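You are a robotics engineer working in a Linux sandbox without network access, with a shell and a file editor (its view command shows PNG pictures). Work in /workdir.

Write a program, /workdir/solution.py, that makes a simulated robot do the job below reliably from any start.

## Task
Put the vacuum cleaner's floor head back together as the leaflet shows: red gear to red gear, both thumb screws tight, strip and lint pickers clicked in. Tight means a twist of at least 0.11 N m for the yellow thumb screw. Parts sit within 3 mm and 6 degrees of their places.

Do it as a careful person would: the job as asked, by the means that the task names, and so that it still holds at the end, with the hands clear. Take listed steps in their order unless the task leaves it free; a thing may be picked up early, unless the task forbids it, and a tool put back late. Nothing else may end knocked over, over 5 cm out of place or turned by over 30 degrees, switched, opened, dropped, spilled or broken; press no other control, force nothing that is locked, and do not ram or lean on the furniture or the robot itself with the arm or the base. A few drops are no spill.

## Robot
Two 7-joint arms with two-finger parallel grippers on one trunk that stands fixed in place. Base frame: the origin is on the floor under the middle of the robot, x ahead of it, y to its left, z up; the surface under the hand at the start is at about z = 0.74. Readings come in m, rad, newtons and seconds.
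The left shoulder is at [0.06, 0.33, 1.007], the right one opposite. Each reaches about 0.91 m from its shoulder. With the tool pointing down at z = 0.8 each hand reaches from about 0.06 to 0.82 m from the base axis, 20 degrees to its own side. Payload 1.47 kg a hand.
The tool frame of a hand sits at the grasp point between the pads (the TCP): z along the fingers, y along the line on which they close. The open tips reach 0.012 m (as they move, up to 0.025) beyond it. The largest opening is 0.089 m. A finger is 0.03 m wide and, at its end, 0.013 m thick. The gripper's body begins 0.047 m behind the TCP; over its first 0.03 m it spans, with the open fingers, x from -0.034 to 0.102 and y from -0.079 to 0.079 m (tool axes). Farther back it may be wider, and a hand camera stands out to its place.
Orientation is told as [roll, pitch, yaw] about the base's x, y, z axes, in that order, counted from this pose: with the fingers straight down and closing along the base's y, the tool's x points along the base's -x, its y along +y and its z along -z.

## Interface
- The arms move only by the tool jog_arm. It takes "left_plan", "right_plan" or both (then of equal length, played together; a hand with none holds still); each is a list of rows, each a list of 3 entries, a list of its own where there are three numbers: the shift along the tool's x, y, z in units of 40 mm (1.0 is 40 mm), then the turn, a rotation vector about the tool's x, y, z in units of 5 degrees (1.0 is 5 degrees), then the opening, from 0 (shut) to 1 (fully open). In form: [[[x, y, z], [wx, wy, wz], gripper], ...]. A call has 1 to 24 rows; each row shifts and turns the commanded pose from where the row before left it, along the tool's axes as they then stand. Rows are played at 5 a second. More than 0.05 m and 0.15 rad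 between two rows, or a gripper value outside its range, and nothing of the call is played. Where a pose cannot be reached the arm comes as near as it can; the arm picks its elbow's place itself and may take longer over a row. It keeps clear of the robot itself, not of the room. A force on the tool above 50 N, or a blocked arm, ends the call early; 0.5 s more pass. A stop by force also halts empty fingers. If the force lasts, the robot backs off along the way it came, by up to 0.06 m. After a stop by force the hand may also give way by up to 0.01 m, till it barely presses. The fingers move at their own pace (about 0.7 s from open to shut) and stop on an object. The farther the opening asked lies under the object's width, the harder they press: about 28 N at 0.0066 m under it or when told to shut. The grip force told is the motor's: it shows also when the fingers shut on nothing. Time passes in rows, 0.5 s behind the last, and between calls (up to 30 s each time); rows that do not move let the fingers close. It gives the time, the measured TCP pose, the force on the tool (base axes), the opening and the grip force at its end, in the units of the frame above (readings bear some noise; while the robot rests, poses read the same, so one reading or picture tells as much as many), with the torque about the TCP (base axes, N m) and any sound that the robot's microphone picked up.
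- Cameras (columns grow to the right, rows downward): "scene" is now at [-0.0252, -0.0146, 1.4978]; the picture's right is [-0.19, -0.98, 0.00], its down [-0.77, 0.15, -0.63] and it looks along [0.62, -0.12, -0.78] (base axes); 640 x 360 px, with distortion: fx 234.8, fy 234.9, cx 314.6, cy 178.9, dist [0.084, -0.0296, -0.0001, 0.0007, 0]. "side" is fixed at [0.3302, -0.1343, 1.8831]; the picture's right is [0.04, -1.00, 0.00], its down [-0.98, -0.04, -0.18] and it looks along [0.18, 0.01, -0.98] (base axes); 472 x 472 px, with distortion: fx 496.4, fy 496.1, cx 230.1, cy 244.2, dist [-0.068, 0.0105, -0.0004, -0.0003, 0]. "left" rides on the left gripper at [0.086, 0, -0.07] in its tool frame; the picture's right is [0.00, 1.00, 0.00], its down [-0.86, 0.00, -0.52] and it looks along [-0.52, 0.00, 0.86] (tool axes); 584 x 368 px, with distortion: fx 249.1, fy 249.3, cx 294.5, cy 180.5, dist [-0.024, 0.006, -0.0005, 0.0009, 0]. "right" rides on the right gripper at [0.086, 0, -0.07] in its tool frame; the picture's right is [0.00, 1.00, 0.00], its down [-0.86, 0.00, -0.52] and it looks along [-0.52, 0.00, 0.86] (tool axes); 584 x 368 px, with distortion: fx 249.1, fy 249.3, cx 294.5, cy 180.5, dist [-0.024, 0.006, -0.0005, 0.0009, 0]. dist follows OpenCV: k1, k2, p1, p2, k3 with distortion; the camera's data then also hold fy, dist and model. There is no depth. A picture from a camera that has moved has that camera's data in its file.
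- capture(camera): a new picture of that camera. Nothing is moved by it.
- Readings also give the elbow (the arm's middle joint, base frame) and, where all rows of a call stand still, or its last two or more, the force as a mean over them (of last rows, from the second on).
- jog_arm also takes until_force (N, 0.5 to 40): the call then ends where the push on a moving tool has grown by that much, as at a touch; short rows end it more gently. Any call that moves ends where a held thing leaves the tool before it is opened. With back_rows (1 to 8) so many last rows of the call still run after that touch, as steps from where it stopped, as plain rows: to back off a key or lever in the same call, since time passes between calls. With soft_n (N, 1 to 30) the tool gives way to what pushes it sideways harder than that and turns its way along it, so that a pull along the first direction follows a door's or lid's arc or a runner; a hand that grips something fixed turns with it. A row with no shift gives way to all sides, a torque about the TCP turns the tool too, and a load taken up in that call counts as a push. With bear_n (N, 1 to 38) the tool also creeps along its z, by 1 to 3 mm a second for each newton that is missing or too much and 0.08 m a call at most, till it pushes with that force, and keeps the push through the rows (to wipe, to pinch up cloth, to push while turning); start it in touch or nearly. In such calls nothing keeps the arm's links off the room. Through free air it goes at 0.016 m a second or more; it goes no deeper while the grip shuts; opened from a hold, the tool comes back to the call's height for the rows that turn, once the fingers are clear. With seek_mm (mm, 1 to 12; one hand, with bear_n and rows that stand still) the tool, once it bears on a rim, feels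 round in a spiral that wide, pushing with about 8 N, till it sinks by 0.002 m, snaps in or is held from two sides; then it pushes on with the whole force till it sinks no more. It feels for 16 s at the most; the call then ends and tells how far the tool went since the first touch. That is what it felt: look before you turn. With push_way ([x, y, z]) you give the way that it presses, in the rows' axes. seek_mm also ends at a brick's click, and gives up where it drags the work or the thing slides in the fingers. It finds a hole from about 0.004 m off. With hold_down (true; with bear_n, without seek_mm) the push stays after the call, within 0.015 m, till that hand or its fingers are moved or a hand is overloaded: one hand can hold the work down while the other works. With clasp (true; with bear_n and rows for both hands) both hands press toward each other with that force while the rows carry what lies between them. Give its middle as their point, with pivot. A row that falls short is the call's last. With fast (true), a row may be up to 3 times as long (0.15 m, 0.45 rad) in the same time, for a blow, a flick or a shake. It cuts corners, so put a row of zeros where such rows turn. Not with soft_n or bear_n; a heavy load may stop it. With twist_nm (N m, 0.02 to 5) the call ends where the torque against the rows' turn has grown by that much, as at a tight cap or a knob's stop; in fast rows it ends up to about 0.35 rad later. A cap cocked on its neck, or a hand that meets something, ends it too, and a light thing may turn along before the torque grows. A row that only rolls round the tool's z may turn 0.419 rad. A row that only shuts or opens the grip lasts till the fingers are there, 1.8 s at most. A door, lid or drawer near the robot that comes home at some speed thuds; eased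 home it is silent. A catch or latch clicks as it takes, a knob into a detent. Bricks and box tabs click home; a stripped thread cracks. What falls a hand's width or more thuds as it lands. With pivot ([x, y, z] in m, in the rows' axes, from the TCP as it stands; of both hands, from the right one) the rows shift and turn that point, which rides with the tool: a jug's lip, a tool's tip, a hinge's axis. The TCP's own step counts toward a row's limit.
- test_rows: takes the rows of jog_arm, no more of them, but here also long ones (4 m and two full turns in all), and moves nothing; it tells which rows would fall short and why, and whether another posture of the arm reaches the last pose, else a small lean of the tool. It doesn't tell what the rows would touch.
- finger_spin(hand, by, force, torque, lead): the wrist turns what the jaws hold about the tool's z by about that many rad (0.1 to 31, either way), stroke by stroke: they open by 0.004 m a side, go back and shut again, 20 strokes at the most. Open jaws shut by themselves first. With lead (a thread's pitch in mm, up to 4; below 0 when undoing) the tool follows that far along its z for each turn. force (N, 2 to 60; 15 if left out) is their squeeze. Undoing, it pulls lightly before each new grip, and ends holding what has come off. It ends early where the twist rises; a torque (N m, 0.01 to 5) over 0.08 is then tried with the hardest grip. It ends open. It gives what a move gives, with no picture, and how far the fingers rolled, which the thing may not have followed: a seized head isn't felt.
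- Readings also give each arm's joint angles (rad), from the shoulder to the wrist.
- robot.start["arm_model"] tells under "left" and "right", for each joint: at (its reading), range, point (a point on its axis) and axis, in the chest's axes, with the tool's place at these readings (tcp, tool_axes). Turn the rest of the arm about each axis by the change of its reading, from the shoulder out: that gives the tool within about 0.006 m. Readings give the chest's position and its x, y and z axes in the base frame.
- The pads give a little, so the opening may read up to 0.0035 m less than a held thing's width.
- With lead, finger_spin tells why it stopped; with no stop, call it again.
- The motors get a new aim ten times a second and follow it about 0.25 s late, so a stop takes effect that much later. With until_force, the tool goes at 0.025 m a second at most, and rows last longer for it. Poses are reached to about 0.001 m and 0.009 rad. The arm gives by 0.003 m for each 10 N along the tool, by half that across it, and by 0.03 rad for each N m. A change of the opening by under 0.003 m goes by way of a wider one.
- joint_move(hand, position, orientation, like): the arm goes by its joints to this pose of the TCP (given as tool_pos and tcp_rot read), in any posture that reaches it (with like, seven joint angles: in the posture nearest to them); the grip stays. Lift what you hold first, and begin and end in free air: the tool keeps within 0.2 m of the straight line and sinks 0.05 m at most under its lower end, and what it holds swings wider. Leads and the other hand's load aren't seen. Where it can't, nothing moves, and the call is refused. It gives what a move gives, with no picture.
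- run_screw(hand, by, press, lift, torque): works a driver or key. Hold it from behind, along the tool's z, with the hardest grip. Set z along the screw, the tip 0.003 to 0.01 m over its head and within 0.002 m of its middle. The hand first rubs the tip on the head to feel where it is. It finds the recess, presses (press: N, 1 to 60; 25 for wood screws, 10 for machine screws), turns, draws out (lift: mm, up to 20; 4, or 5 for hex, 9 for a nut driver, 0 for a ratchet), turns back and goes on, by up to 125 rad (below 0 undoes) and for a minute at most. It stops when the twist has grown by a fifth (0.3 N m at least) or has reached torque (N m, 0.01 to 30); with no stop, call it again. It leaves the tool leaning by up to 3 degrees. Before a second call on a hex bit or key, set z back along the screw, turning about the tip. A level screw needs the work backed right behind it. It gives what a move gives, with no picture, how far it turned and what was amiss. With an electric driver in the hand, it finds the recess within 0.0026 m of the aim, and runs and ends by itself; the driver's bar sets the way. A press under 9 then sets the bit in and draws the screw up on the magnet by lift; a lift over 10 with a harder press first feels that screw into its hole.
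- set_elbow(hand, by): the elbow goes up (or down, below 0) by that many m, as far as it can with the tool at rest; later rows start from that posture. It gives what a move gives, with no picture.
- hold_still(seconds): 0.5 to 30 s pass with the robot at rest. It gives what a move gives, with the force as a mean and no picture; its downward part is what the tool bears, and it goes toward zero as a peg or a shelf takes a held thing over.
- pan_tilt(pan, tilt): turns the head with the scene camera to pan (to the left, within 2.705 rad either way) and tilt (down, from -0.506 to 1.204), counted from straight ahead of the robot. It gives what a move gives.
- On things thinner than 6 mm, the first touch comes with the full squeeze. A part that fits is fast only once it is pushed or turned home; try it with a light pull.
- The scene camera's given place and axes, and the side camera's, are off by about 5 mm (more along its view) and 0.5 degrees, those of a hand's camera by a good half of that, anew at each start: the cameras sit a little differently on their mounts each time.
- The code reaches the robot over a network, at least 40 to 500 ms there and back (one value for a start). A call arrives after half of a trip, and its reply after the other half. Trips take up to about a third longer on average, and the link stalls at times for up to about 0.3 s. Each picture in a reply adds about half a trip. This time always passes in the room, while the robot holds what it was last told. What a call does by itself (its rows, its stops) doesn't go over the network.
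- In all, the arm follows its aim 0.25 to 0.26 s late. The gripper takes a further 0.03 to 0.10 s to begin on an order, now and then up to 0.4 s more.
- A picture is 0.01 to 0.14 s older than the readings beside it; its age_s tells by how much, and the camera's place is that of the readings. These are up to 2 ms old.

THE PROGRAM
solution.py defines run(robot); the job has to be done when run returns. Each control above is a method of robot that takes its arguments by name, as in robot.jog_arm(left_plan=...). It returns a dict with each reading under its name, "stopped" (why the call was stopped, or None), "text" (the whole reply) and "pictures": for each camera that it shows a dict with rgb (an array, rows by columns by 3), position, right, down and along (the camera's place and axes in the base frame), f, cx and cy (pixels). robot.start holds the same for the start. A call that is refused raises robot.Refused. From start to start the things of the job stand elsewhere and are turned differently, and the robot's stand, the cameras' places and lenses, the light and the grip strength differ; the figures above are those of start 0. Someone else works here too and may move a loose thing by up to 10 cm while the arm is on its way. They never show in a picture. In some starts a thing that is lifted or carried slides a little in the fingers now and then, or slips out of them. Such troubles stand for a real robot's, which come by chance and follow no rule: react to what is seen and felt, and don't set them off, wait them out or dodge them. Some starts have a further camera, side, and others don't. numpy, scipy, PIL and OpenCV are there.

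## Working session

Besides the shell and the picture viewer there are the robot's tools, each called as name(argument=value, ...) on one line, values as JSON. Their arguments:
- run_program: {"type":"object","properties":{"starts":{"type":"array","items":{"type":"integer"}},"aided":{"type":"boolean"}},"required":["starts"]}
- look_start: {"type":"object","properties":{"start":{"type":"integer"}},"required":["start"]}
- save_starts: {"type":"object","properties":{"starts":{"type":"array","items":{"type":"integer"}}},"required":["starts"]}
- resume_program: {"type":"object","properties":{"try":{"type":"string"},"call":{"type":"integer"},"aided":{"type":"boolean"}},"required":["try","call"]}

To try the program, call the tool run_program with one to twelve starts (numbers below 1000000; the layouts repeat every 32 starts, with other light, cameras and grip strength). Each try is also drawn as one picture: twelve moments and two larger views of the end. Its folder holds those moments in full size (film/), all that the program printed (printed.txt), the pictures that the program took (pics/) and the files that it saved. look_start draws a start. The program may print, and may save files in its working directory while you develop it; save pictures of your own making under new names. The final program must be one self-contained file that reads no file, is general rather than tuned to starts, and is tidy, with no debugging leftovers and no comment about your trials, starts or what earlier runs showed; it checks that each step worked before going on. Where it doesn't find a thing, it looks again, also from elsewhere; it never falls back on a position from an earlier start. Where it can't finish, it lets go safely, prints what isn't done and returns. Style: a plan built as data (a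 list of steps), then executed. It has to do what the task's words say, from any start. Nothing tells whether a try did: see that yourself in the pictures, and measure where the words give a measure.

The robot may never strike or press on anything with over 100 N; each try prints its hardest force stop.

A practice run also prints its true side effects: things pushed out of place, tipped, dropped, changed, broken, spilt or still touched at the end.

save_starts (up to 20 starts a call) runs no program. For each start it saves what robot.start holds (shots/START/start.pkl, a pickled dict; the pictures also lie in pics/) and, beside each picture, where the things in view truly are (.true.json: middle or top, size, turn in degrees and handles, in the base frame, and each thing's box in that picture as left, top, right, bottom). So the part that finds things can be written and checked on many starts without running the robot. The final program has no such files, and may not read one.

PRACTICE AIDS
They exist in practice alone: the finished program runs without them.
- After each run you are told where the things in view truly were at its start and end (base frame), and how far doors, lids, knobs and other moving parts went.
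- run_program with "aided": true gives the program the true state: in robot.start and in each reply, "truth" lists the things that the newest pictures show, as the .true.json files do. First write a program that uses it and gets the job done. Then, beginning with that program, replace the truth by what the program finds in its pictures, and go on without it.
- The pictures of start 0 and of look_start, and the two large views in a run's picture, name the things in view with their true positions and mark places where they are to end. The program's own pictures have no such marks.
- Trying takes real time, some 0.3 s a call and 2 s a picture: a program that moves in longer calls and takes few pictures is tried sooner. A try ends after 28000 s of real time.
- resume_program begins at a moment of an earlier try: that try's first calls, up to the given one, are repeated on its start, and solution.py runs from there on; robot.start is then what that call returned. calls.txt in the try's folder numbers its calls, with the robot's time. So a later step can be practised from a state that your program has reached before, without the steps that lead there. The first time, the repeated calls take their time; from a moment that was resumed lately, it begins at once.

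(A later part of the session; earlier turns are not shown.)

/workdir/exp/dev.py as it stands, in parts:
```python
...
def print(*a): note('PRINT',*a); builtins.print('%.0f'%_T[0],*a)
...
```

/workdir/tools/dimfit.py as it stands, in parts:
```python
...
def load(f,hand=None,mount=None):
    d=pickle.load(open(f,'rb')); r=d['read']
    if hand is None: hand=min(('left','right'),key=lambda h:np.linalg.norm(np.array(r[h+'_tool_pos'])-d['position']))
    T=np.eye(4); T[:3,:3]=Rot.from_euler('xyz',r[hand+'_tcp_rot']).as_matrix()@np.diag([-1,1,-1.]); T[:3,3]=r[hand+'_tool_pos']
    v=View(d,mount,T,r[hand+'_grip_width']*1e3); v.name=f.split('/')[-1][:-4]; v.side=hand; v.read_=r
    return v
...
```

```bash
cd /workdir && sed -n 1,290p src/i_work.py
```

```text
# ------------------------------------------------------------------ handling one part

Seating = namedtuple('Seating', 'kind seats mouth let_go tops click')
TOUCH, PUSH = 4.0, 10.0   # N
HOVER = 66.0              # mm over the table at which a load waits
PROUD = 1.6               # mm that a part may seem to stand over its seat
THREAD = 6.0              # mm that a thumb screw sinks as it is turned home


def take(bench, move):
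    """Picks a thing up as the Move tells."""
    arm, thing, grasp, hold = move.arm, move.thing, move.grasp, move.hold
    goal = thing.pose @ hold.tool
    note('TAKE', thing.kind.name, arm.side, 'cost %.1f lean %.0f w %.0f' % (move.cost, lean_of(goal), grasp.width), show(thing.pose))  #dev
    bench.go(arm, backed(goal, 45), hold.gap, goal)
    if not bench.confirm(thing, arm.look()):
        raise Trouble(f'the {thing.kind.name} is not where it was')
    goal = thing.pose @ hold.tool
    if not hand_fits(goal, hold.gap, bench.table, bench.bodies(thing), 0):
        raise Trouble(f'the {thing.kind.name} needs another grasp')
    arm.settle(backed(goal, 22), 0.7)
    met = arm.move(goal, 4, until_force=TOUCH + 1) and gap(arm.pose, goal)[0] > 2.5
    if met:
        arm.shunned.append(goal)
    else:
        arm.settle(goal, 0.5)
    if met or not -min(2.5, grasp.width / 2) < arm.grip(0) - grasp.width < 1.8:
        st(arm, 'bad grip', goal)  #dev
        arm.grip(hold.gap)
        arm.move(backed(goal, 45), 10)
        bench.missed.append(Thing(thing.kind, thing.pose))
        bench.forget(thing)
        raise Trouble(f'the fingers did not get the {thing.kind.name}')
    st(arm, 'shut', goal)  #dev
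    bench.things.remove(thing)
    take_over(arm, thing, grasp, goal)
    if arm.move(raised(arm.aim, 25), 8, until_force=15):
        raise Trouble(f'the {thing.kind.name} did not come up')


def take_over(arm, thing, grasp, goal):
    """Makes a thing the load of the hand that has just shut on it, about at the goal."""
    error = inverse(arm.pose) @ goal
    held = pose(error[:3, 3] * (1, 0, 1), turn_of(error) * (0, 1, 0)) @ inverse(grasp.tool)
    arm.load = Load(thing.kind, grasp.width, held, thing)
    arm.load.memorise(arm.look())


def has_load(bench, arm):
    """Whether the hand still holds its part; a part that has fallen is noted as lying below."""
    if arm.load and arm.opening < 0.5 * arm.load.width:
        note('DROPPED', arm.load.kind.name, show(arm.pose))  #dev
        bench.last_seen[arm.load.kind.name] = apply(arm.pose @ arm.load.held, arm.load.kind.shape.centre)
        arm.load = None
    return arm.load is not None


def look_at_load(bench, arm):
    view = arm.look()
    if not has_load(bench, arm):
        raise Trouble('the part slipped out of the fingers')
    arm.load.follow(view)
    return view


def bring(bench, arm, hover, goal):
    """Brings the load to a hovering pose. A wheel travels aslant, so that it cannot roll away should it fall."""
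    load = arm.load
    if load.kind is WHEEL and tilt_of(WHEEL, arm.aim @ load.held) < FALLEN and gap(arm.aim, hover)[0] > 40:
        slants = [shift(z=25) @ turn(x=side * 28) @ shift(z=-25) for side in SIDES]
        slant = min(slants, key=lambda one: max(arm.overreach(T @ one) for T in (arm.aim, hover)))
        arm.move(arm.drawn_in(raised(arm.aim @ slant, 5)))
        bench.go(arm, hover @ slant)
    bench.go(arm, hover, None, goal)


def carry(bench, arm, place, let_go, aside=0.0):
    """Carries the load to well over a place, and so far (m) beyond it. Returns its turn there and how far short to stop."""
    load = arm.load
    for _ in range(4):
        choices = reachable(arm, load.kind.alike, place, inverse(load.held))
        hold = (hold_to_place(place, load.width, choices, let_go, bench.table, bench.bodies())
                or hold_to_place(raised(place, 1.5), load.width, choices, let_go, bench.table, bench.bodies(), 0))
        if hold is None:
            break
        goal = place @ hold.tool
        hover = moved(goal, (aside, 0, bench.table + HOVER * MM - load.kind.shape.lowest(place)))
        note('carry', 'lean %.0f stop %.1f' % (lean_of(goal), hold.gap))  #dev
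        try:
            bring(bench, arm, hover, goal)
            return hold.tool @ load.held, hold.gap
        except Trouble:
            if not any(bad is goal for bad in arm.shunned):
                raise
    raise Trouble(f'the {load.kind.name} cannot be brought to its place as it is held')


def lower(bench, arm, goal, stop):
    """Lowers the load till it touches, or is stop mm over the goal."""
    arm.settle(moved(goal, UP * (arm.aim[2, 3] - goal[2, 3])), 0.4)
    st(arm, 'hover', goal)  #dev
    arm.heard = ''
    arm.move(raised(goal, stop - 1.5), 2, until_force=TOUCH)
    st(arm, 'touch', goal)  #dev
    if not has_load(bench, arm):
        raise Trouble('the part slipped out of the fingers')


def release(bench, arm):
    """Lets go of the load and draws the hand back."""
    arm.ease()
    roomy = hand_fits(arm.pose, arm.load.width + 9, bench.table, bench.bodies(), 1.0)
    arm.grip(arm.load.width + (9 if roomy else 4.5))
    arm.load = None
    arm.move(backed(arm.aim, 45), 8)


def set_down(bench, arm, place, let_go):
    """Sets the load down loose as this Thing; unless it stands upright then, it has to be looked for."""
    load = arm.load
    alike, stop = carry(bench, arm, place.pose, let_go)
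    view = look_at_load(bench, arm)
    if place.base and not bench.confirm(place.base, view, arm.hiding()):
        raise Trouble(f'the {place.base.kind.name} is not where it was')
    goal = place.pose @ alike @ inverse(load.held)
    arm.settle(moved(goal, UP * (arm.aim[2, 3] - goal[2, 3])), 1.0)
    arm.move(raised(goal, 14 + stop), 6, until_force=TOUCH)
    lower(bench, arm, goal, stop + 1 if stop else -2)
    if place.base and arm.pose[2, 3] - goal[2, 3] > (stop + 2) * MM:
        arm.bear(6, 1.4, seek_mm=3)
    height = (arm.pose[2, 3] - goal[2, 3]) / MM
    release(bench, arm)
    bench.things.append(Thing(place.kind, place.pose, place.base))
    if abs(height) > 4 or tilt_of(place.kind, place.pose) > 1:
        bench.forget(bench.things[-1])


def line_up(bench, arm, seat, seating):
    """Brings the load to just over the mouth of a seat. Returns the tool's goal and how far short to stop."""
    load = arm.load
    covers = load.kind is PLATE   # it would hide the housing from right above
    for _ in range(4):
        alike, stop = carry(bench, arm, bench.housing.pose @ seat, seating.let_go, 0.08 * covers)
        planned = bench.housing.pose @ seat @ alike @ inverse(load.held)
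        for spread in (9, 3):
            view = look_at_load(bench, arm)
            hidden = covers and spread == 3
            if not (hidden or bench.sight_housing(view, spread, arm.hiding()) or bench.vouched):
                raise Trouble('the housing is not where it was')
            goal = bench.housing.pose @ seat @ alike @ inverse(load.held)
            if not agree(goal, planned, 10, 4):
                break
            if spread == 3:
                return goal, stop
            if arm.move(moved(goal, UP * (arm.aim[2, 3] - goal[2, 3])), LADEN[0]) or arm.move(raised(goal, seating.mouth + 5), 8):
                break
    raise Trouble(f'the {load.kind.name} cannot be lined up')


def snapped(sounds):
    """Whether a part that has made these sounds is clicked in now."""
    return sounds.rfind('snap') > sounds.rfind('pop')


def insert(bench, arm, seat, seating):
    """Puts the load into a seat, feeling for the way in where it meets a rim."""
    for reach, leeway in ((2.5, 1.0), (3.5, 1.0), (5.0, seating.let_go)):
        goal, stop = line_up(bench, arm, seat, seating)
        lower(bench, arm, goal, stop)

        def is_in(slack):
            return snapped(arm.heard) if seating.click else arm.pose[2, 3] - goal[2, 3] < (slack + 1.3) * MM

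        for options in ({}, {'seek_mm': reach}):
            if not is_in(stop):
                arm.bear(PUSH, 1.4, **options)
                st(arm, 'bear', goal)  #dev
        if not has_load(bench, arm):
            raise Trouble('the part slipped out of the fingers')
        if is_in(max(stop, leeway)):
            release(bench, arm)
            bench.things.append(Thing(seating.kind, bench.housing.pose @ seat, bench.housing))
            bench.things[-1].sounds, bench.vouched = arm.heard, False
            return bench.check_housing(arm)
        arm.move(raised(arm.pose, seating.mouth + 8), 4)
    raise Trouble(f'the {seating.kind.name} does not go in')


def press(bench, part, point, force):
    """Presses on a point of a part's top with shut finger tips, and rubs round if that stands too high.

    Returns the arm and how high (mm) the point stands then.
    """
    finger = best_finger(bench.arms, pose(point) @ turn(z=yaw_of(part.pose)), 0 * UP, bench.table, bench.bodies(part))
    if not finger:
        return None, 0.0
    arm, goal = finger
    bench.go(arm, raised(goal, 18), 0, goal)
    arm.settle(raised(goal, 15), 1.0)
    arm.heard = ''
    if arm.move(raised(goal, -5), 2, until_force=TOUCH):
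        arm.bear(force)
        if force > PUSH and arm.pose[2, 3] - goal[2, 3] > PROUD * MM:
            arm.bear(force, 1.4, seek_mm=4)
    st(arm, 'press', goal)  #dev
    height = (arm.pose[2, 3] - goal[2, 3]) / MM
    arm.move(raised(arm.pose, 35), 8)
    part.sounds += arm.heard
    return arm, height


def feel_seat(bench, part, seat, seating):
    """Presses a part home. It counts as built in if it is then level with its seat, and clicked in if it must be."""
    part.pose, heights, arm = bench.housing.pose @ seat, [0.0], None
    for force in (PUSH, 1.8 * PUSH) if seating.tops else ():
        arms, heights = zip(*(press(bench, part, point, force) for point in apply(part.pose, np.array(seating.tops) * MM)))
        arm = arms[-1]
        if min(heights) < -2.5 or (max(heights) < PROUD and snapped(part.sounds) == seating.click):
            break
    note('FELT', part.kind.name, _f(heights), repr(part.sounds))  #dev
    seated = max(heights) < PROUD and snapped(part.sounds) == seating.click
    felt = Thing(part.kind, part.pose if seated else raised(part.pose, np.mean(heights)), bench.housing if seated else None)
    felt.felt = True
    bench.things[bench.things.index(part)] = felt
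    if min(heights) < -2.5 or max(heights) - min(heights) > 5:
        bench.forget(felt)
    if arm:
        bench.check_housing(arm)


# ------------------------------------------------------------------ parts that cannot go straight to their seats

DIRECT = 9.0   # a move that costs more than this goes by way of a stopover, if there is one


def table_places(bench, kind, near, rests, yaws, others, room):
    """Things in these rests on free spots of the table, with room (mm) round them; the nearest to a point first."""
    places = (spot @ turn(z=yaw) @ resting(kind, rest) for spot in bench.free_spots(near) for yaw in yaws for rest in rests)
    return (Thing(kind, where) for where in places
            if bench.on_table(kind.shape, where) and not touches(kind.shape, where, others, room))


def resting_places(bench, kind, near, yaw, others):
    """Costs and Things for where a part can be left upright: in the free nests made for it, and on the table."""
    base_kind, nests = NESTS.get(kind.name, (None, []))
    nested = [Thing(kind, base.pose @ nest, base) for base in bench.all(base_kind) for nest in nests]
    nested = [place for place in nested if not touches(kind.shape, raised(place.pose, 2), others, -1.5)
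              and all(np.linalg.norm(place.centre - other.centre) > 15 * MM for other in bench.all(kind))]
    loose = table_places(bench, kind, near, [UPRIGHT], yaw + np.arange(0, 180, 45), others, 25)
    shaky = 5.0 if kind in (WHEEL, STRIP, ROLLER) else 0.0
    return [(0.0, place) for place in nested] + [(shaky, place) for place in itertools.islice(loose, 0, 60, 3)]


def stopover(bench, part, target, let_go):
    """The best Move of a part to an upright rest from where it gets to the target, or None."""
    others = bench.bodies(part)
    places = resting_places(bench, part.kind, (part.centre + target.centre) / 2, yaw_of(target.pose), others)
    onward = ((cost, place, best_move(bench.arms, place, [(0, target)], let_go, bench.table, others)) for cost, place in places)
    useful = itertools.islice(((cost + 2 * move.cost, place) for cost, place, move in onward if move), 5)
    return best_move(bench.arms, part, list(useful), 0, bench.table, others)


def tumble(bench, part):
    """The Move that brings a fallen part to a free spot, as nearly upright as a hand can turn it; or None."""
    kind, others = part.kind, bench.bodies(part)
    tilt = int(tilt_of(kind, part.pose))
    for left in range(max(tilt - 95, 0) // 10 * 10, tilt + 5, 10) if tilt > FALLEN else ():
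        places = table_places(bench, kind, part.centre, [turn(x=left), turn(y=left)], range(0, 360, 90), others, 55)
        move = best_move(bench.arms, part, [(0, place) for place in itertools.islice(places, 8)], 8, bench.table, others)
        if move:
            note('TUMBLE', tilt, left)  #dev
            return move
    return None


def ways_out(bench, part):
    """Level shifts that would bring a part into the open, the likeliest first."""
    shape, others = part.kind.shape, bench.bodies(part)
    ways = np.array([alike[:3, 0] for alike in ANY_YAW])
    room = np.array([next((far for far in range(4, 44, 4)
                           if touches(shape, moved(raised(part.pose, 2), way * far * MM), others, 0)), 44) for way in ways])
    open_side = room @ ways + 100 * (bench.housing.centre + (0.08, 0, 0) - part.centre)
    merit = room * (1.2 + ways @ open_side / np.linalg.norm(open_side))
    for centre, travel in bench.dragged:
        if np.linalg.norm(centre - part.centre) < 6 * MM:
            merit[ways @ travel > 0.6 * np.linalg.norm(travel)] *= 0.3
    return [ways[k] * (26 if part.kind is ROLLER else min(room[k] - 3, 22)) * MM for k in np.argsort(-merit)]
```

```bash
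cd /workdir && sed -n 291,520p src/i_work.py; cat src/z_run.py
```

```text
def drag(bench, part):
    """Draws a part that no grasp gets at toward the open, with shut finger tips on its top."""
    points = apply(part.pose, part.kind.shape.edges(apply(inverse(part.pose), part.centre + (10, 7, 0)))[0])
    top = points[points[:, 2] > points[:, 2].max() - 2 * MM]
    point = pose((*top.mean(axis=0)[:2], top[:, 2].max())) @ turn(z=yaw_of(bench.housing.pose))
    for travel in ways_out(bench, part)[:12]:
        finger = best_finger(bench.arms, point, travel, bench.table, bench.bodies(part))
        if finger:
            break
    else:
        bench.forget(part)
        raise Trouble(f'no finger gets at the {part.kind.name}')
    arm, goal = finger
    note('DRAG', part.kind.name, arm.side, _f(travel * 1e3), 'lean %.0f' % lean_of(goal))  #dev
    bench.go(arm, raised(goal, 18), 0, goal)
    bench.dragged.append((part.centre, travel))
    bench.forget(part)
    arm.settle(raised(goal, 15), 1.0)
    touched = arm.move(raised(goal, -6), 2, until_force=2)
    st(arm, 'on top', goal)  #dev
    if touched:
        arm.play(arm.line(arm.aim, moved(arm.aim, travel), 1.2), bear_n=3.5, push_way=(-arm.aim[2, :3]).tolist())
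    else:
        bench.missed.append(part)
    st(arm, 'dragged', goal)  #dev
    arm.move(raised(arm.pose, 30), 5)


def hand_over(bench, strip):
    """One hand takes the strip, which lies flat, by its edges; the other takes it from there by its faces."""
    others = bench.bodies(strip)
    options = [(grasp, arm, hold_to_take(strip, grasp.width, reachable(arm, STRIP.alike, strip.pose, grasp.tool), bench.table, others))
               for grasp in BY_THE_EDGES for arm in bench.arms]
    moves = [Move(grasp.cost + hold.cost, arm, strip, grasp, hold, None) for grasp, arm, hold in options if hold]
    if not moves:
        return drag(bench, strip)
    move = min(moves, key=lambda one: one.cost)
    giver, taker = move.arm, next(arm for arm in bench.arms if arm is not move.arm)
    take(bench, move)
    meeting = np.array([bench.housing.pose[0, 3] + 0.06, 0, bench.table + 0.09])
    leaning = pose(meeting) @ turn(x=-45 if giver.side == 'left' else 45)
    offer = min((leaning @ half @ TOOL_DOWN @ backed(np.eye(4), 25) for half in HALF_TURN),
                key=lambda goal: giver.wrist_spins(goal)[0][0])
    bench.go(giver, moved(offer, (meeting - apply(offer @ giver.load.held, STRIP.shape.centre)) * (1, 0, 0)))
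    look_at_load(bench, giver)
    offered = Thing(STRIP, giver.pose @ giver.load.held)
    beside = 88 - np.linalg.norm(apply(giver.load.held, STRIP.shape.centre)[0]) / MM
    grasp = off_centre(beside, 0, 14.5, 4, 3.7)[0]
    goal = max((offered.pose @ alike @ grasp.tool for alike in STRIP.alike), key=lambda T: gap(T, giver.pose)[0] - 100 * T[2, 2])
    bench.travel(taker, backed(goal, 100), 26, goal)
    if taker.move(backed(goal, 30), 10, until_force=TOUCH + 2):
        raise Trouble('the hands do not meet as planned')
    taker.settle(backed(goal, 25), 0.7)
    taker.move(goal, 4, until_force=TOUCH + 1)
    taker.settle(goal, 0.5)
    passed = abs(taker.grip(0) - grasp.width) < 2
    st(taker, 'taken over', goal)  #dev
    leaver = giver if passed else taker
    leaver.grip(30)
    leaver.move(backed(leaver.aim, 100), 10)
    if not passed:
        raise Trouble('the strip did not pass to the other hand')
    giver.load = None
    take_over(taker, offered, grasp, goal)
    return taker


def put_away(bench, arm):
    """Frees a hand after trouble: its load is set down on a free spot, or else where it came from."""
    arm.resync()
    if has_load(bench, arm):
        load, others = arm.load, bench.bodies()
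        now = arm.pose @ load.held
        places = sorted(resting_places(bench, load.kind, now[:3, 3], yaw_of(now), others), key=lambda pair: pair[0])
        for place in [place for _, place in places] + [load.origin]:
            choices = reachable(arm, load.kind.alike, place.pose, inverse(load.held))
            if hold_to_place(place.pose, load.width, choices, 0, bench.table, others):
                return set_down(bench, arm, place, 0)
        raise Trouble(f'there is no place for the {load.kind.name}')


def let_down(bench, arm):
    """The last resort to free a hand: over a free spot it sinks, as it is, till it touches, and opens."""
    arm.resync()
    if has_load(bench, arm):
        kind, now = arm.load.kind, arm.pose @ arm.load.held
        centre = apply(now, kind.shape.centre)
        places = table_places(bench, kind, centre, [UPRIGHT], [yaw_of(now)], bench.bodies(), 30)
        goals = [moved(arm.aim, (place.centre - centre) * (1, 1, 0)) for place in itertools.islice(places, 0, 30, 5)]
        any(attempt(bench.go, arm, goal) for goal in goals)
        if not arm.move(moved(arm.aim, UP * (bench.table - arm.aim[2, 3])), 4, until_force=TOUCH):
            raise Stuck(f'there is nothing below to bear the {kind.name}')
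        bench.last_seen[kind.name] = apply(arm.pose @ arm.load.held, kind.shape.centre)
        release(bench, arm)


# ------------------------------------------------------------------ the steps

def survey(bench):
    """Finds all things and learns how the cameras are mounted."""
    right, left = bench.arms
    bench.things, bench.overview = [], []
    bench.look_over(right)
    for kind in (HOUSING, LEAFLET):
        if not bench.spot(kind, bench.overview, WORK_AREA):
            bench.hunt(kind)
    bench.calibrate(right)
    bench.forget(bench.all(LEAFLET)[0])
    if not bench.spot(LEAFLET, bench.overview, WORK_AREA):
        bench.hunt(LEAFLET)
    bench.look_over(left)
    bench.calibrate(left)
    for kinds in ((PLATE, STAND, HOLDER), (ROLLER, STRIP, WHEEL, SCREW, PICKER, BLOCK)):
        for kind in [kind for kind in kinds if not bench.spot(kind, bench.overview, WORK_AREA)]:
            bench.hunt(kind, untouched=True)
    sideways = np.concatenate([apply(where, shape.points)[:, 1] for shape, where in bench.bodies()])
    bench.span = sideways.min() - 0.03, sideways.max() + 0.03


def next_move(bench, parts, targets, let_go):
    """The part and the target to go on with, and the Move that joins them (None if no single one does)."""
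    moves = {(part, target): best_move(bench.arms, part, [(0, target)], let_go, bench.table, bench.bodies(part))
             for part in parts for target in targets}

    def cost(pair):
        return moves[pair].cost if moves[pair] else 40

    pairs = min((list(zip(parts, order)) for order in itertools.permutations(targets)), key=lambda some: sum(map(cost, some)))
    part, target = min(pairs, key=cost)
    return part, target, moves[part, target]


def advance(bench, parts, seats, seating):
    """Brings one of the loose parts into one of the free seats, or at least to where that is easier."""
    targets = {Thing(seating.kind, bench.housing.pose @ seat): seat for seat in seats}
    part, target, move = next_move(bench, parts, list(targets), seating.let_go)
    detour = stopover(bench, part, target, seating.let_go) if move is None or move.cost > DIRECT else None
    if detour:
        take(bench, detour)
        set_down(bench, detour.arm, detour.place, 0)
    elif move:
        take(bench, move)
        insert(bench, move.arm, targets[target], seating)
    elif part.kind is STRIP and tilt_of(STRIP, part.pose) > 45:
        taker = hand_over(bench, part)
        if taker:
            insert(bench, taker, targets[target], seating)
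    else:
        detour = tumble(bench, part)
        if detour:
            take(bench, detour)
            set_down(bench, detour.arm, detour.place, 8)
        else:
            drag(bench, part)


def build_in(bench, seating):
    """Fills the seats with parts of one kind."""
    kind = seating.kind
    for _ in range(16):
        bench.hunt(kind)
        seated = [(part, seat) for part in bench.all(kind) for seat in seating.seats
                  if any(same_pose(kind, raised(bench.housing.pose @ seat, lift), part.pose, 2.5, 8) for lift in (-5, -2, 1, 4))]
        unfelt = [(part, seat) for part, seat in seated if not part.felt]
        loose = [part for part in bench.all(kind) if part.base is not bench.housing]
        if unfelt:
            feel_seat(bench, *unfelt[0], seating)
        elif loose:
            filled = [seat for part, seat in seated if part not in loose]
            advance(bench, loose, [seat for seat in seating.seats if not any(seat is one for one in filled)], seating)
        else:
            return
    raise Trouble(f'the {kind.name} does not stay in its seat')


def screw_height(bench, arm, screw):
    """How far (mm) the view from here shows a screw above where it stood in its hole, or None if it isn't there."""
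    view = arm.look()
    bench.sight_housing(view, 4)
    where, score = recognise([view], SCREW, screw.pose, (0.4, 0.4, 9, 0.5, 0.5, 0.5), bench.bodies(screw))
    note('SCREW', delta(where, screw.pose, 1), '%.2f' % score)  #dev
    return (where[2, 3] - screw.pose[2, 3]) / MM if score > 0.3 else None


def turn_home(bench, screw, torque):
    """Turns a thumb screw that stands in its hole till it is down and has twice taken the twist."""
    over_head = shift(z=17.5 + tip_reach(22.4)) @ TOOL_DOWN
    options = [(cost, arm, tool) for arm in bench.arms for cost, tool in reachable(arm, ANY_YAW, screw.pose, over_head)]
    if not options:
        raise Trouble('no hand reaches a thumb screw')
    _, arm, tool = min(options, key=lambda option: option[0])
    bench.go(arm, raised(screw.pose @ tool, 25), 34, screw.pose @ tool)
    twisted = 0
    for _ in range(12):
        height = screw_height(bench, arm, screw)
        if height is None:
            arm.move(raised(arm.aim, 35), 8)
            bench.forget(screw)
            raise Trouble('a thumb screw is not in its hole')
        down = height < 2.5 - THREAD
        if down and twisted > 1:
            arm.move(raised(arm.aim, 35), 8)
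            return
        goal = tool_pose(raised(screw.pose @ over_head, max(height, -THREAD))[:3, 3], yaw_and_lean(arm.aim)[0])
        arm.move(goal, 4, until_force=TOUCH)
        arm.settle(goal, 0.3)
        way = -0.5 if twisted > 1 else 1.0
        reply = arm.call('finger_spin', hand=arm.side, by=12.6 * way, torque=torque, lead=np.sign(way))
        arm.resync()
        st(arm, 'spun', goal)  #dev
        arm.grip(34)
        twisted = twisted + 1 if way > 0 and 'twist' in (reply['stopped'] or '') else 0
    raise Trouble('a thumb screw does not get tight')


def tighten(bench, seating, torque):
    """Turns the thumb screws home with this twist (N m)."""
    build_in(bench, seating)
    for screw in bench.all(SCREW):
        if screw not in bench.tight:
            turn_home(bench, screw, torque)
            bench.tight.append(screw)


# ------------------------------------------------------------------ the plan

def pair(x, y, z):
    return [shift(side * x, y, z) for side in SIDES]


ON_PLATE = 27.0 + DECK
BLOCKS_IN = Seating(BLOCK, pair(*SOCKET, FLOOR), 11.2, 7, [(0, 0, 29.7)], False)
ROLLER_IN = Seating(ROLLER, [shift(0, SOCKET[1], 28.5)], 10.4, 4, [(-75, 0, 14.7), (75, 0, 14.7)], False)
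WHEELS_IN = Seating(WHEEL, pair(*FORKS, 30.2), 14.8, 3, [(0, 0, 19.9)], False)
PLATE_ON = Seating(PLATE, [shift(z=27)], 15.0, 3, [(-88, CHANNEL, 17.7), (88, CHANNEL, 17.7)], False)
SCREWS_IN = Seating(SCREW, pair(*BOSS, ON_PLATE - 9), 9.0, 4, [], False)
STRIP_IN = Seating(STRIP, [shift(0, CHANNEL, ON_PLATE)], 7.7, 0, [(-60, 0, 17.6), (60, 0, 17.6)], True)
PICKERS_IN = Seating(PICKER, pair(*POCKET, ON_PLATE), 3.0, 0, [(0, 0, 14)], True)
PLAN = [   # what, how, and with which figures, in the leaflet's order
    ('find the parts', survey, []),
    ('bearing blocks into their sockets', build_in, [BLOCKS_IN]),
    ('roller into the blocks, red gear to red gear', build_in, [ROLLER_IN]),
    ('wheels into their forks', build_in, [WHEELS_IN]),
    ('sole plate onto the housing', build_in, [PLATE_ON]),
    ('thumb screws in and tight', tighten, [SCREWS_IN, 0.17]),
    ('strip clicked into its channel', build_in, [STRIP_IN]),
    ('lint pickers clicked into their pockets', build_in, [PICKERS_IN])]


def recover(bench):
    """After trouble the hands are freed, and the housing is found again."""
    for arm in bench.arms:
        if not any(attempt(put_away, bench, arm) for _ in range(2)):
            let_down(bench, arm)
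    bench.vouched = bool(bench.all(HOUSING)) and bench.find_housing()


def carry_out(bench, action, figures):
    """Whether a step got done, at the first attempt or a later one."""
    try:
        for _ in range(10):
            if attempt(action, bench, *figures):
                return True
            recover(bench)
    except Stuck as reason:
        print(f'  {reason}')
    return False


def run(robot):
    bench = Bench(robot)
    dev_start(bench)  #dev
    for number, (title, action, figures) in enumerate(PLAN):
        note('=====', title)  #dev
        if not carry_out(bench, action, figures):
            print('Not done:', '; '.join(step[0] for step in PLAN[number:]))
            break
    else:
        print('The floor head is together.')
    for arm in bench.arms:
        attempt(bench.park, arm)
    dev_end(bench)  #dev
```

```bash
cd /workdir && cat tools/sub.py tools/fake.py tools/t_plan.py; cat tools/l.sh; ls runs exp tools; tools/l.sh 022_27 0 2000 | cut -c1-200 | head -80
```

```text
def sub(p,a,b):
    p='/workdir/'+p; s=open(p).read(); assert s.count(a)==1,(p,s.count(a),a); open(p,'w').write(s.replace(a,b))
def between(p,start,end,b):
    p='/workdir/'+p; s=open(p).read(); assert s.count(start)==1,(p,s.count(start),start); i=s.index(start); j=s.index(end,i+1) if end else len(s); open(p,'w').write(s[:i]+b+s[j:])
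exec(open('/workdir/tools/base.py').read())
exec(compile(open('/workdir/src/z_run.py').read(),'z','exec'))
import time
class Rb: pass
SEATINGS=[BLOCKS_IN,ROLLER_IN,WHEELS_IN,PLATE_ON,SCREWS_IN,STRIP_IN,PICKERS_IN]
def fake_bench(s,things=None):
    rb=Rb(); rb.start=pickle.load(open(f'/workdir/shots/{s%32}/start.pkl','rb')); b=Bench(rb)
    for a in b.arms: a.aim=PARKING[a.side]
    if things is None:
        T=survey_views(s)[1] if s<12 else truth_poses(_lay.things(s))
        if 'leaflet' not in T and s!=16: T['leaflet']=[pose((T['roller'][0][0,3]+(.06 if s!=27 else .015),T['roller'][0][1,3]-.05,.74))@turn(z=-90)]
        KK=dict(housing=HOUSING,leaflet=LEAFLET,plate=PLATE,stand=STAND,holder=HOLDER,roller=ROLLER,strip=STRIP,wheel=WHEEL,screw=SCREW,picker=PICKER,block=BLOCK)
        things=[Thing(KK[n],t@KK[n].rests[0]) for n in T for t in T[n]]
    b.things=things
    y=np.concatenate([apply(w,sh.points)[:,1] for sh,w in b.bodies()]); b.span=y.min()-.03,y.max()+.03
    def free_spots(near):
        grid=level_grid((b.housing.pose[:3,3]+(.1,0,0),(0.11,0.48)),b.table,0.03).reshape(-1,3)
        return [pose(p) for p in grid[np.argsort(np.linalg.norm(grid-near,axis=1))]]
    b.free_spots=free_spots
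    return b
def decide(b,part,seats,sg):
    """what advance would do"""
    targets=[Thing(sg.kind,b.housing.pose@x) for x in seats]
    p,target,move=next_move(b,[part],targets,sg.let_go) if len(targets)==1 else min((next_move(b,[part],[t],sg.let_go) for t in targets),key=lambda r:r[2].cost if r[2] else 99)
    det=stopover(b,part,target,sg.let_go) if move is None or move.cost>DIRECT else None
    if det: return 'stop',det
    if move: return 'go',move
    if part.kind is STRIP and tilt_of(STRIP,part.pose)>45:
        o=b.bodies(part)
        if any(hold_to_take(part,g.width,reachable(a,STRIP.alike,part.pose,g.tool),b.table,o) for g in BY_THE_EDGES for a in b.arms): return 'hand',None
    else:
        det=tumble(b,part)
        if det: return 'tumble',det
    pts=apply(part.pose,part.kind.shape.edges(apply(inverse(part.pose),part.centre+(10,7,0)))[0]); top=pts[pts[:,2]>pts[:,2].max()-2*MM]
    point=pose((*top.mean(axis=0)[:2],top[:,2].max()))@turn(z=yaw_of(b.housing.pose))
    for tr in ways_out(b,part)[:12]:
        if best_finger(b.arms,point,tr,b.table,b.bodies(part)): return 'drag',tr
    return 'NONE',None
def solve(b,part,seats,sg,n=7):
    out=[]
    for _ in range(n):
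        what,x=decide(b,part,seats,sg); out.append(what+(f'{x.arm.side[0]}{x.cost:.0f}' if isinstance(x,Move) else ''))
        if what in('go','hand','NONE'): break
        if what=='drag': b.dragged.append((part.centre,x)); part.pose=moved(part.pose,x*(.5 if part.kind is ROLLER else 1))
        else:
            W=x.place.pose; t=tilt_of(part.kind,W)
            if what=='tumble' and t>1:
                ax=W[:3,np.abs(W[2,:3]).argmax()]; ax=ax*np.sign(ax[2]); c=apply(W,part.kind.shape.centre); v=np.cross(ax,UP); v=v/(np.linalg.norm(v)+1e-9)*np.arccos(min(ax[2],1))
                W=pose(c,v)@pose(-c)@W; W=moved(W,UP*(b.table-part.kind.shape.lowest(W)))
            part.base=None; part.pose=W
    return out
exec(open('/workdir/tools/fake.py').read())
for s in map(int,sys.argv[1:]):
    b=fake_bench(s); out=[]; t0=time.time()
    for sg in SEATINGS:
        parts=b.all(sg.kind); seats=list(sg.seats)
        if len(parts)<len(seats): out.append(sg.kind.name+'?'); continue
        while parts:
            tg={Thing(sg.kind,b.housing.pose@x):x for x in seats}
            p,t,m=next_move(b,parts,list(tg),sg.let_go)
            out.append(sg.kind.name.split()[-1][:2]+':'+'>'.join(solve(b,p,[tg[t]],sg)).replace('go',''))
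            p.pose=t.pose; parts.remove(p); seats=[x for x in seats if x is not tg[t]]
    print(s,' '.join(out),'%.0fs'%(time.time()-t0),flush=True)
#!/bin/bash
/workdir/tools/log.sh $1 $2 $3 | grep -vE "follow|memorise|hover| shut |[0-9] housing \[|test_rows" | sed -E 's/ F \[[^]]*\]//; s/bearing |thumb |lint |rubber |brush |sole //; s/\[.the (left|right) tool went since the first touch://' | cut -c1-${C:-130}
exp:
dev.py
e1.py
e10.py
e11.py
e2.py
e3.py
e4.py
e5.py
e6.py
e7.py
e8.py
e9.py
lib.py
p1.py
p2.py
res30.txt
s30.txt
x.py

runs:
004_start1
005_start0
006_start0
007_start7
008_start7
009_start30
010_start30
011_start30
012_start19
012_start4
013_start0
013_start1
013_start10
013_start11
013_start2
013_start3
013_start4
013_start5
013_start6
013_start7
013_start8
013_start9
014_start0
014_start2
014_start3
014_start5
015_start3
016_start2
017_start0
017_start2
017_start3
017_start5
018_start0
018_start10
018_start11
018_start12
018_start13
018_start5
018_start8
018_start9
019_start14
019_start15
019_start17
019_start21
020_start0
020_start10
020_start12
020_start9
021_start1
021_start16
021_start6
021_start7
022_start18
022_start27
022_start39
022_start45

tools:
base.py
both.sh
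dimfit.py
drops.py
fake.py
fit7.py
fit_h.py
fit_h2.py
fit_h3.py
fit_p.py
l.sh
lay.py
lint.py
log.sh
mont.py
off.py
ortho.py
pk.py
sub.py
t.py
t_block.py
t_block2.py
t_conf.py
t_fallen.py
t_find.py
t_follow.py
t_leads.py
t_nest.py
t_plan.py
v.py
0 ===== find the parts
#0r #1r #2r 32.3 admit housing [527.2 -71.3 740][0 0 -89.3] 0.49
32.3 admit leaflet [855.5 -85.5 740][48.8 -47.3 -78.8] 0.53
#3r #4r #5r 55.8 mount right [-2.4 2.3 -4.2][-0.1 -0.2 0] H [531.8 -71.7 740.1][0 0 -89.2] 0.76
55.8 admit leaflet [866.9 -87.5 740][48.3 -48.1 -80] 0.59
#6l #7l #8l #9l #10l #11l 101.5 mount left [1.1 2.3 5.1][-0.2 -0.3 0.2] H [531.9 -71.7 739.4][0 0 -89.5] 0.72
101.5 admit plate [576.6 -412.8 740][0 0 -117.5] 0.62
101.5 admit roller stand [740.1 -75.4 740][0 0 -85.5] 0.62
101.5 admit wheel holder [654.7 169.8 740][0 0 -90.3] 0.48
101.5 doubt roller [762.5 -78.2 770][0 0 -85.8] nest 0.00
101.5 admit roller [838.6 -30.5 755.0][0 0 89.4] 0.70
101.5 admit strip [711.1 -77.5 745.0][0 0 -85.4] nest 0.56
101.5 admit wheel [678.1 204.4 768.0][0 0 -89.3] nest 0.96
101.5 admit wheel [678.2 134.4 768.0][0 0 -89.8] nest 0.86
101.5 doubt screw [621.4 208.8 746.0][0 0 -90.3] nest 0.00
101.5 admit screw [521.5 180.7 740][0 0 0] 0.67
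101.5 admit screw [466.3 164.4 740][0 0 0] 0.63
101.5 admit picker [437.4 115.4 740][0 0 137.5] 0.62
101.5 admit picker [457.0 265.3 740][0 0 122.1] 0.56
101.5 admit block [748.5 152.1 740][0 0 1.6] 0.63
101.5 admit block [524.2 248.0 740][0 0 142.8] 0.63
101.5 ===== blocks into their sockets
101.5 TAKE block left cost 1.6 lean 0 w 24 [524.2 248.0 740][0 0 142.8]
#12l 136.9 confirm block [1.0 -0.3 0][0 0 -1.9] 0.68
149.2 carry lean 0 stop 7.0
171.8 touch [0 0.3 4.8][0.2 0.3 0.2] w 24.0 
188.2 press [0.4 -0.4 -0.2][-0.2 -0.1 -0.2] w 0 
190 FELT block [-0.2] ''
191.2 TAKE block left cost 3.0 lean 0 w 24 [748.5 152.1 740][0 0 1.6]
#18l 200 confirm block [0.7 0.5 0][0 0 -1.6] 0.69
211.2 carry lean 0 stop 0.0
229.9 touch [-0.3 0.1 9.9][0.1 -0.1 -0.1] w 23.9 STOP
232.0 bear [1.0 -0.2 -0.1][0.1 0 -0.1] w 23.9 
249.2 press [0.2 0.1 -0.3][0 -0.2 0.1] w 0 
251.0 FELT block [-0.3] ''
252.2 ===== roller into the blocks, red gear to red gear
252.2 DRAG roller right [-25.1 -6.7 0] lean 35
272.5 on top [0.1 0.1 0.2][-0.1 -0.1 0.2] w 0.1 STOP
277.7 dragged [-26.2 -6.8 -16.7][0 -0.1 0.2] w 0.1 
#24r 288.4 confirm roller stand [0 0.2 0][0 0 0.3] 0.72
#25r #26r #27r 308.6 inspect roller [852.1 -49.2 752.0][0 0 90]
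308.6 admit roller [847.8 -35.0 754.8][0 0 89.6] 0.83
308.6 PRINT no finger gets at the roller
#29r 335.9 confirm roller stand [0.2 0.5 0][0 0 0] 0.73
#30r #31r #32r 357.2 inspect roller [856.3 -43.6 752.0][0 0 90]
357.2 admit roller [848.0 -34.8 754.8][0 0 89.5] 0.83
357.2 PRINT no finger gets at the roller
#34r 385.6 confirm roller stand [-0.1 -0.7 0][0 0 0] 0.73
#35r #36r #37r 407.8 inspect roller [856.5 -53.5 752.0][0 0 -95.0]
407.8 admit roller [848.2 -35.2 754.8][0 0 89.3] 0.71
407.8 PRINT no finger gets at the roller
#39r 436.6 confirm roller stand [0.1 0.4 0][0 0 -0.1] 0.72
#40r #41r #42r 457.6 inspect roller [856.7 -48.8 752.0][0 0 -95.0]
457.6 admit roller [848.3 -35.3 754.8][0 0 89.4] 0.84
457.6 PRINT no finger gets at the roller
#44r 488.0 confirm roller stand [0.6 -0.2 0][0 0 0.1] 0.73
#45r #46r #47r 508.0 inspect roller [856.8 -49.0 752.0][0 0 90]
508.0 doubt roller [843.3 -35.2 771.5][7.6 -7.3 92.0] 0.41
#48r #49r #50r 542.8 inspect roller [624.9 -99.4 752.0][0 0 90]
542.8 doubt roller [843.3 -35.2 771.5][7.6 -7.3 92.0] 0.41
#51r #52r #53r 580 inspect roller [706.8 -79.9 772.0][0 0 95.0]
580 doubt roller [843.3 -35.2 771.5][7.6 -7.3 92.0] 0.41
580 admit roller [843.3 -35.2 771.5][7.6 -7.3 92.0] 0.41
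580 TAKE roller right cost 4.6 lean 31 w 30 [843.3 -35.2 771.5][7.6 -7.3 92.0]
#54r 598.6 confirm roller [-2.6 -0.9 0][0 0 1.5] 0.22
598.6 PRINT the roller is not where it was
#56r 617.8 confirm roller stand [-0.6 -0.1 0][0 0 -0.1] 0.71
#57r #58r #59r 639.4 inspect roller [856.8 -38.8 752.0][0 0 -95.0]
639.4 admit roller [847.8 -35.0 754.8][0 0 89.6] 0.83
639.4 PRINT no finger gets at the roller
#61r 667.3 confirm roller stand [0.4 -0.2 0][0 0 0.1] 0.73
#62r #63r #64r 687.7 inspect roller [856.3 -53.6 752.0][0 0 90]
687.7 admit roller [848.3 -34.9 754.8][0 0 89.4] 0.72
687.7 PRINT no finger gets at the roller
#66r 714.9 confirm roller stand [-0.7 0.2 0][0 0 -0.1] 0.72
#67r #68r #69r 735.0 inspect roller [851.8 -43.5 752.0][0 0 90]
735.0 admit roller [848.1 -35.0 754.8][0 0 89.4] 0.84
735.0 PRINT no finger gets at the roller
#71r 764.0 confirm roller stand [0.1 0.1 0][0 0 0] 0.72
#72r #73r #74r 784.3 inspect roller [851.6 -43.6 752.0][0 0 90]
```

```bash
cd /workdir && ls shots/27 shots/27/pics; cat shots/27/pics/*side*.true.json | python3 -c "
import sys,json
d=json.load(sys.stdin)
print(type(d))
for t in (d if isinstance(d,list) else d.get('things',d)):
    print(t)
" | cut -c1-300; cat exp/e11.py
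```

```text
shots/27:
pics
start.pkl

shots/27/pics:
000_left.json
000_left.png
000_left.true.json
000_right.json
000_right.png
000_right.true.json
000_scene.json
000_scene.png
000_scene.true.json
000_side.json
000_side.png
000_side.true.json
<class 'dict'>
{'name': 'vacuum head housing', 'centre': [0.56, -0.071, 0.757], 'size': [0.27, 0.204, 0.034], 'yaw': -89.0, 'tilt': 0, 'foot_top_z': [0.74, 0.774], 'box': [164, 194, 274, 290]}
{'name': 'brush roller', 'centre': [0.84, -0.03, 0.755], 'size': [0.244, 0.03, 0.03], 'yaw': 89.0, 'tilt': 139, 'foot_top_z': [0.734, 0.776], 'box': [131, 120, 224, 152]}
{'name': 'sole plate', 'centre': [0.577, -0.413, 0.749], 'size': [0.277, 0.147, 0.018], 'yaw': -118.0, 'tilt': 0, 'foot_top_z': [0.74, 0.758], 'box': [295, 157, 408, 232]}
{'name': 'white bearing block', 'centre': [0.749, 0.153, 0.755], 'size': [0.014, 0.024, 0.03], 'yaw': 1.0, 'tilt': 0, 'foot_top_z': [0.74, 0.769], 'box': [110, 182, 122, 193]}
{'name': 'grey wheel', 'centre': [0.679, 0.205, 0.768], 'size': [0.027, 0.04, 0.04], 'yaw': -90.0, 'tilt': 11, 'foot_top_z': [0.744, 0.791], 'box': [95, 210, 107, 226]}
{'name': 'white bearing block', 'centre': [0.525, 0.248, 0.755], 'size': [0.014, 0.024, 0.03], 'yaw': -39.0, 'tilt': 0, 'foot_top_z': [0.74, 0.769], 'box': [92, 277, 105, 288]}
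{'name': 'grey wheel', 'centre': [0.679, 0.135, 0.768], 'size': [0.027, 0.04, 0.04], 'yaw': -90.0, 'tilt': 11, 'foot_top_z': [0.744, 0.791], 'box': [123, 202, 135, 219]}
{'name': 'rubber strip', 'centre': [0.712, -0.078, 0.754], 'size': [0.2, 0.004, 0.018], 'yaw': -85.0, 'tilt': 0, 'foot_top_z': [0.745, 0.763], 'box': [171, 163, 246, 193]}
{'name': 'yellow thumb screw', 'centre': [0.523, 0.18, 0.752], 'size': [0.022, 0.022, 0.025], 'yaw': -79.0, 'tilt': 0, 'foot_top_z': [0.74, 0.765], 'box': [121, 271, 131, 281]}
{'name': 'red lint picker', 'centre': [0.438, 0.116, 0.747], 'size': [0.034, 0.012, 0.014], 'yaw': -42.0, 'tilt': 0, 'foot_top_z': [0.74, 0.754], 'box': [156, 296, 167, 311]}
{'name': 'yellow thumb screw', 'centre': [0.467, 0.164, 0.752], 'size': [0.022, 0.022, 0.025], 'yaw': 57.0, 'tilt': 0, 'foot_top_z': [0.74, 0.765], 'box': [133, 292, 143, 302]}
{'name': 'red lint picker', 'centre': [0.457, 0.265, 0.747], 'size': [0.034, 0.012, 0.014], 'yaw': -58.0, 'tilt': 0, 'foot_top_z': [0.74, 0.754], 'box': [93, 307, 106, 318]}
{'name': 'wheel holder', 'centre': [0.655, 0.17, 0.755], 'size': [0.14, 0.104, 0.031], 'yaw': -90.0, 'tilt': 0, 'foot_top_z': [0.74, 0.771], 'box': [87, 199, 151, 253]}
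{'name': 'roller stand', 'centre': [0.742, -0.075, 0.756], 'size': [0.28, 0.09, 0.033], 'yaw': -85.0, 'tilt': 0, 'foot_top_z': [0.74, 0.773], 'box': [147, 136, 262, 203]}

# practice only: opens the fingers on the way now and then, to exercise the recovery
_RNG=[None]; _DROPS={}; DROP_P=0.75
_play=Arm.play
def _drop_play(self,aims,**o):
    if _RNG[0] is None: _RNG[0]=np.random.default_rng(int(self.robot.start['left_tool_pos'][0]*1e5))
    rng=_RNG[0]; L=self.load
    if L and len(aims)>10 and not o and _DROPS.get(L.kind.name,0)<L.kind.count and not getattr(L,'rolled',0):
        L.rolled=1; _DROPS[L.kind.name]=_DROPS.get(L.kind.name,0)+1
        if rng.random()<DROP_P:
            k=int(rng.integers(max(2,len(aims)//3),len(aims)-2))
            r=_play(self,aims[:k])
            if r: return r
            rows=self._rows(aims[k:k+3])
            for row in rows[1:]: row[2]=(L.width+7)/89
            self.call('jog_arm',**{self.side+'_plan':rows}); self.resync()
            note('LETGO',L.kind.name,show(self.pose@L.held))
            self.asked=L.width+7
            _play(self,[raised(self.aim,15)]); self.grip(0)
            return 'let go in practice'
    return _play(self,aims,**o)
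Arm.play=_drop_play
_th=turn_home
def turn_home(b,s,t): pass
```

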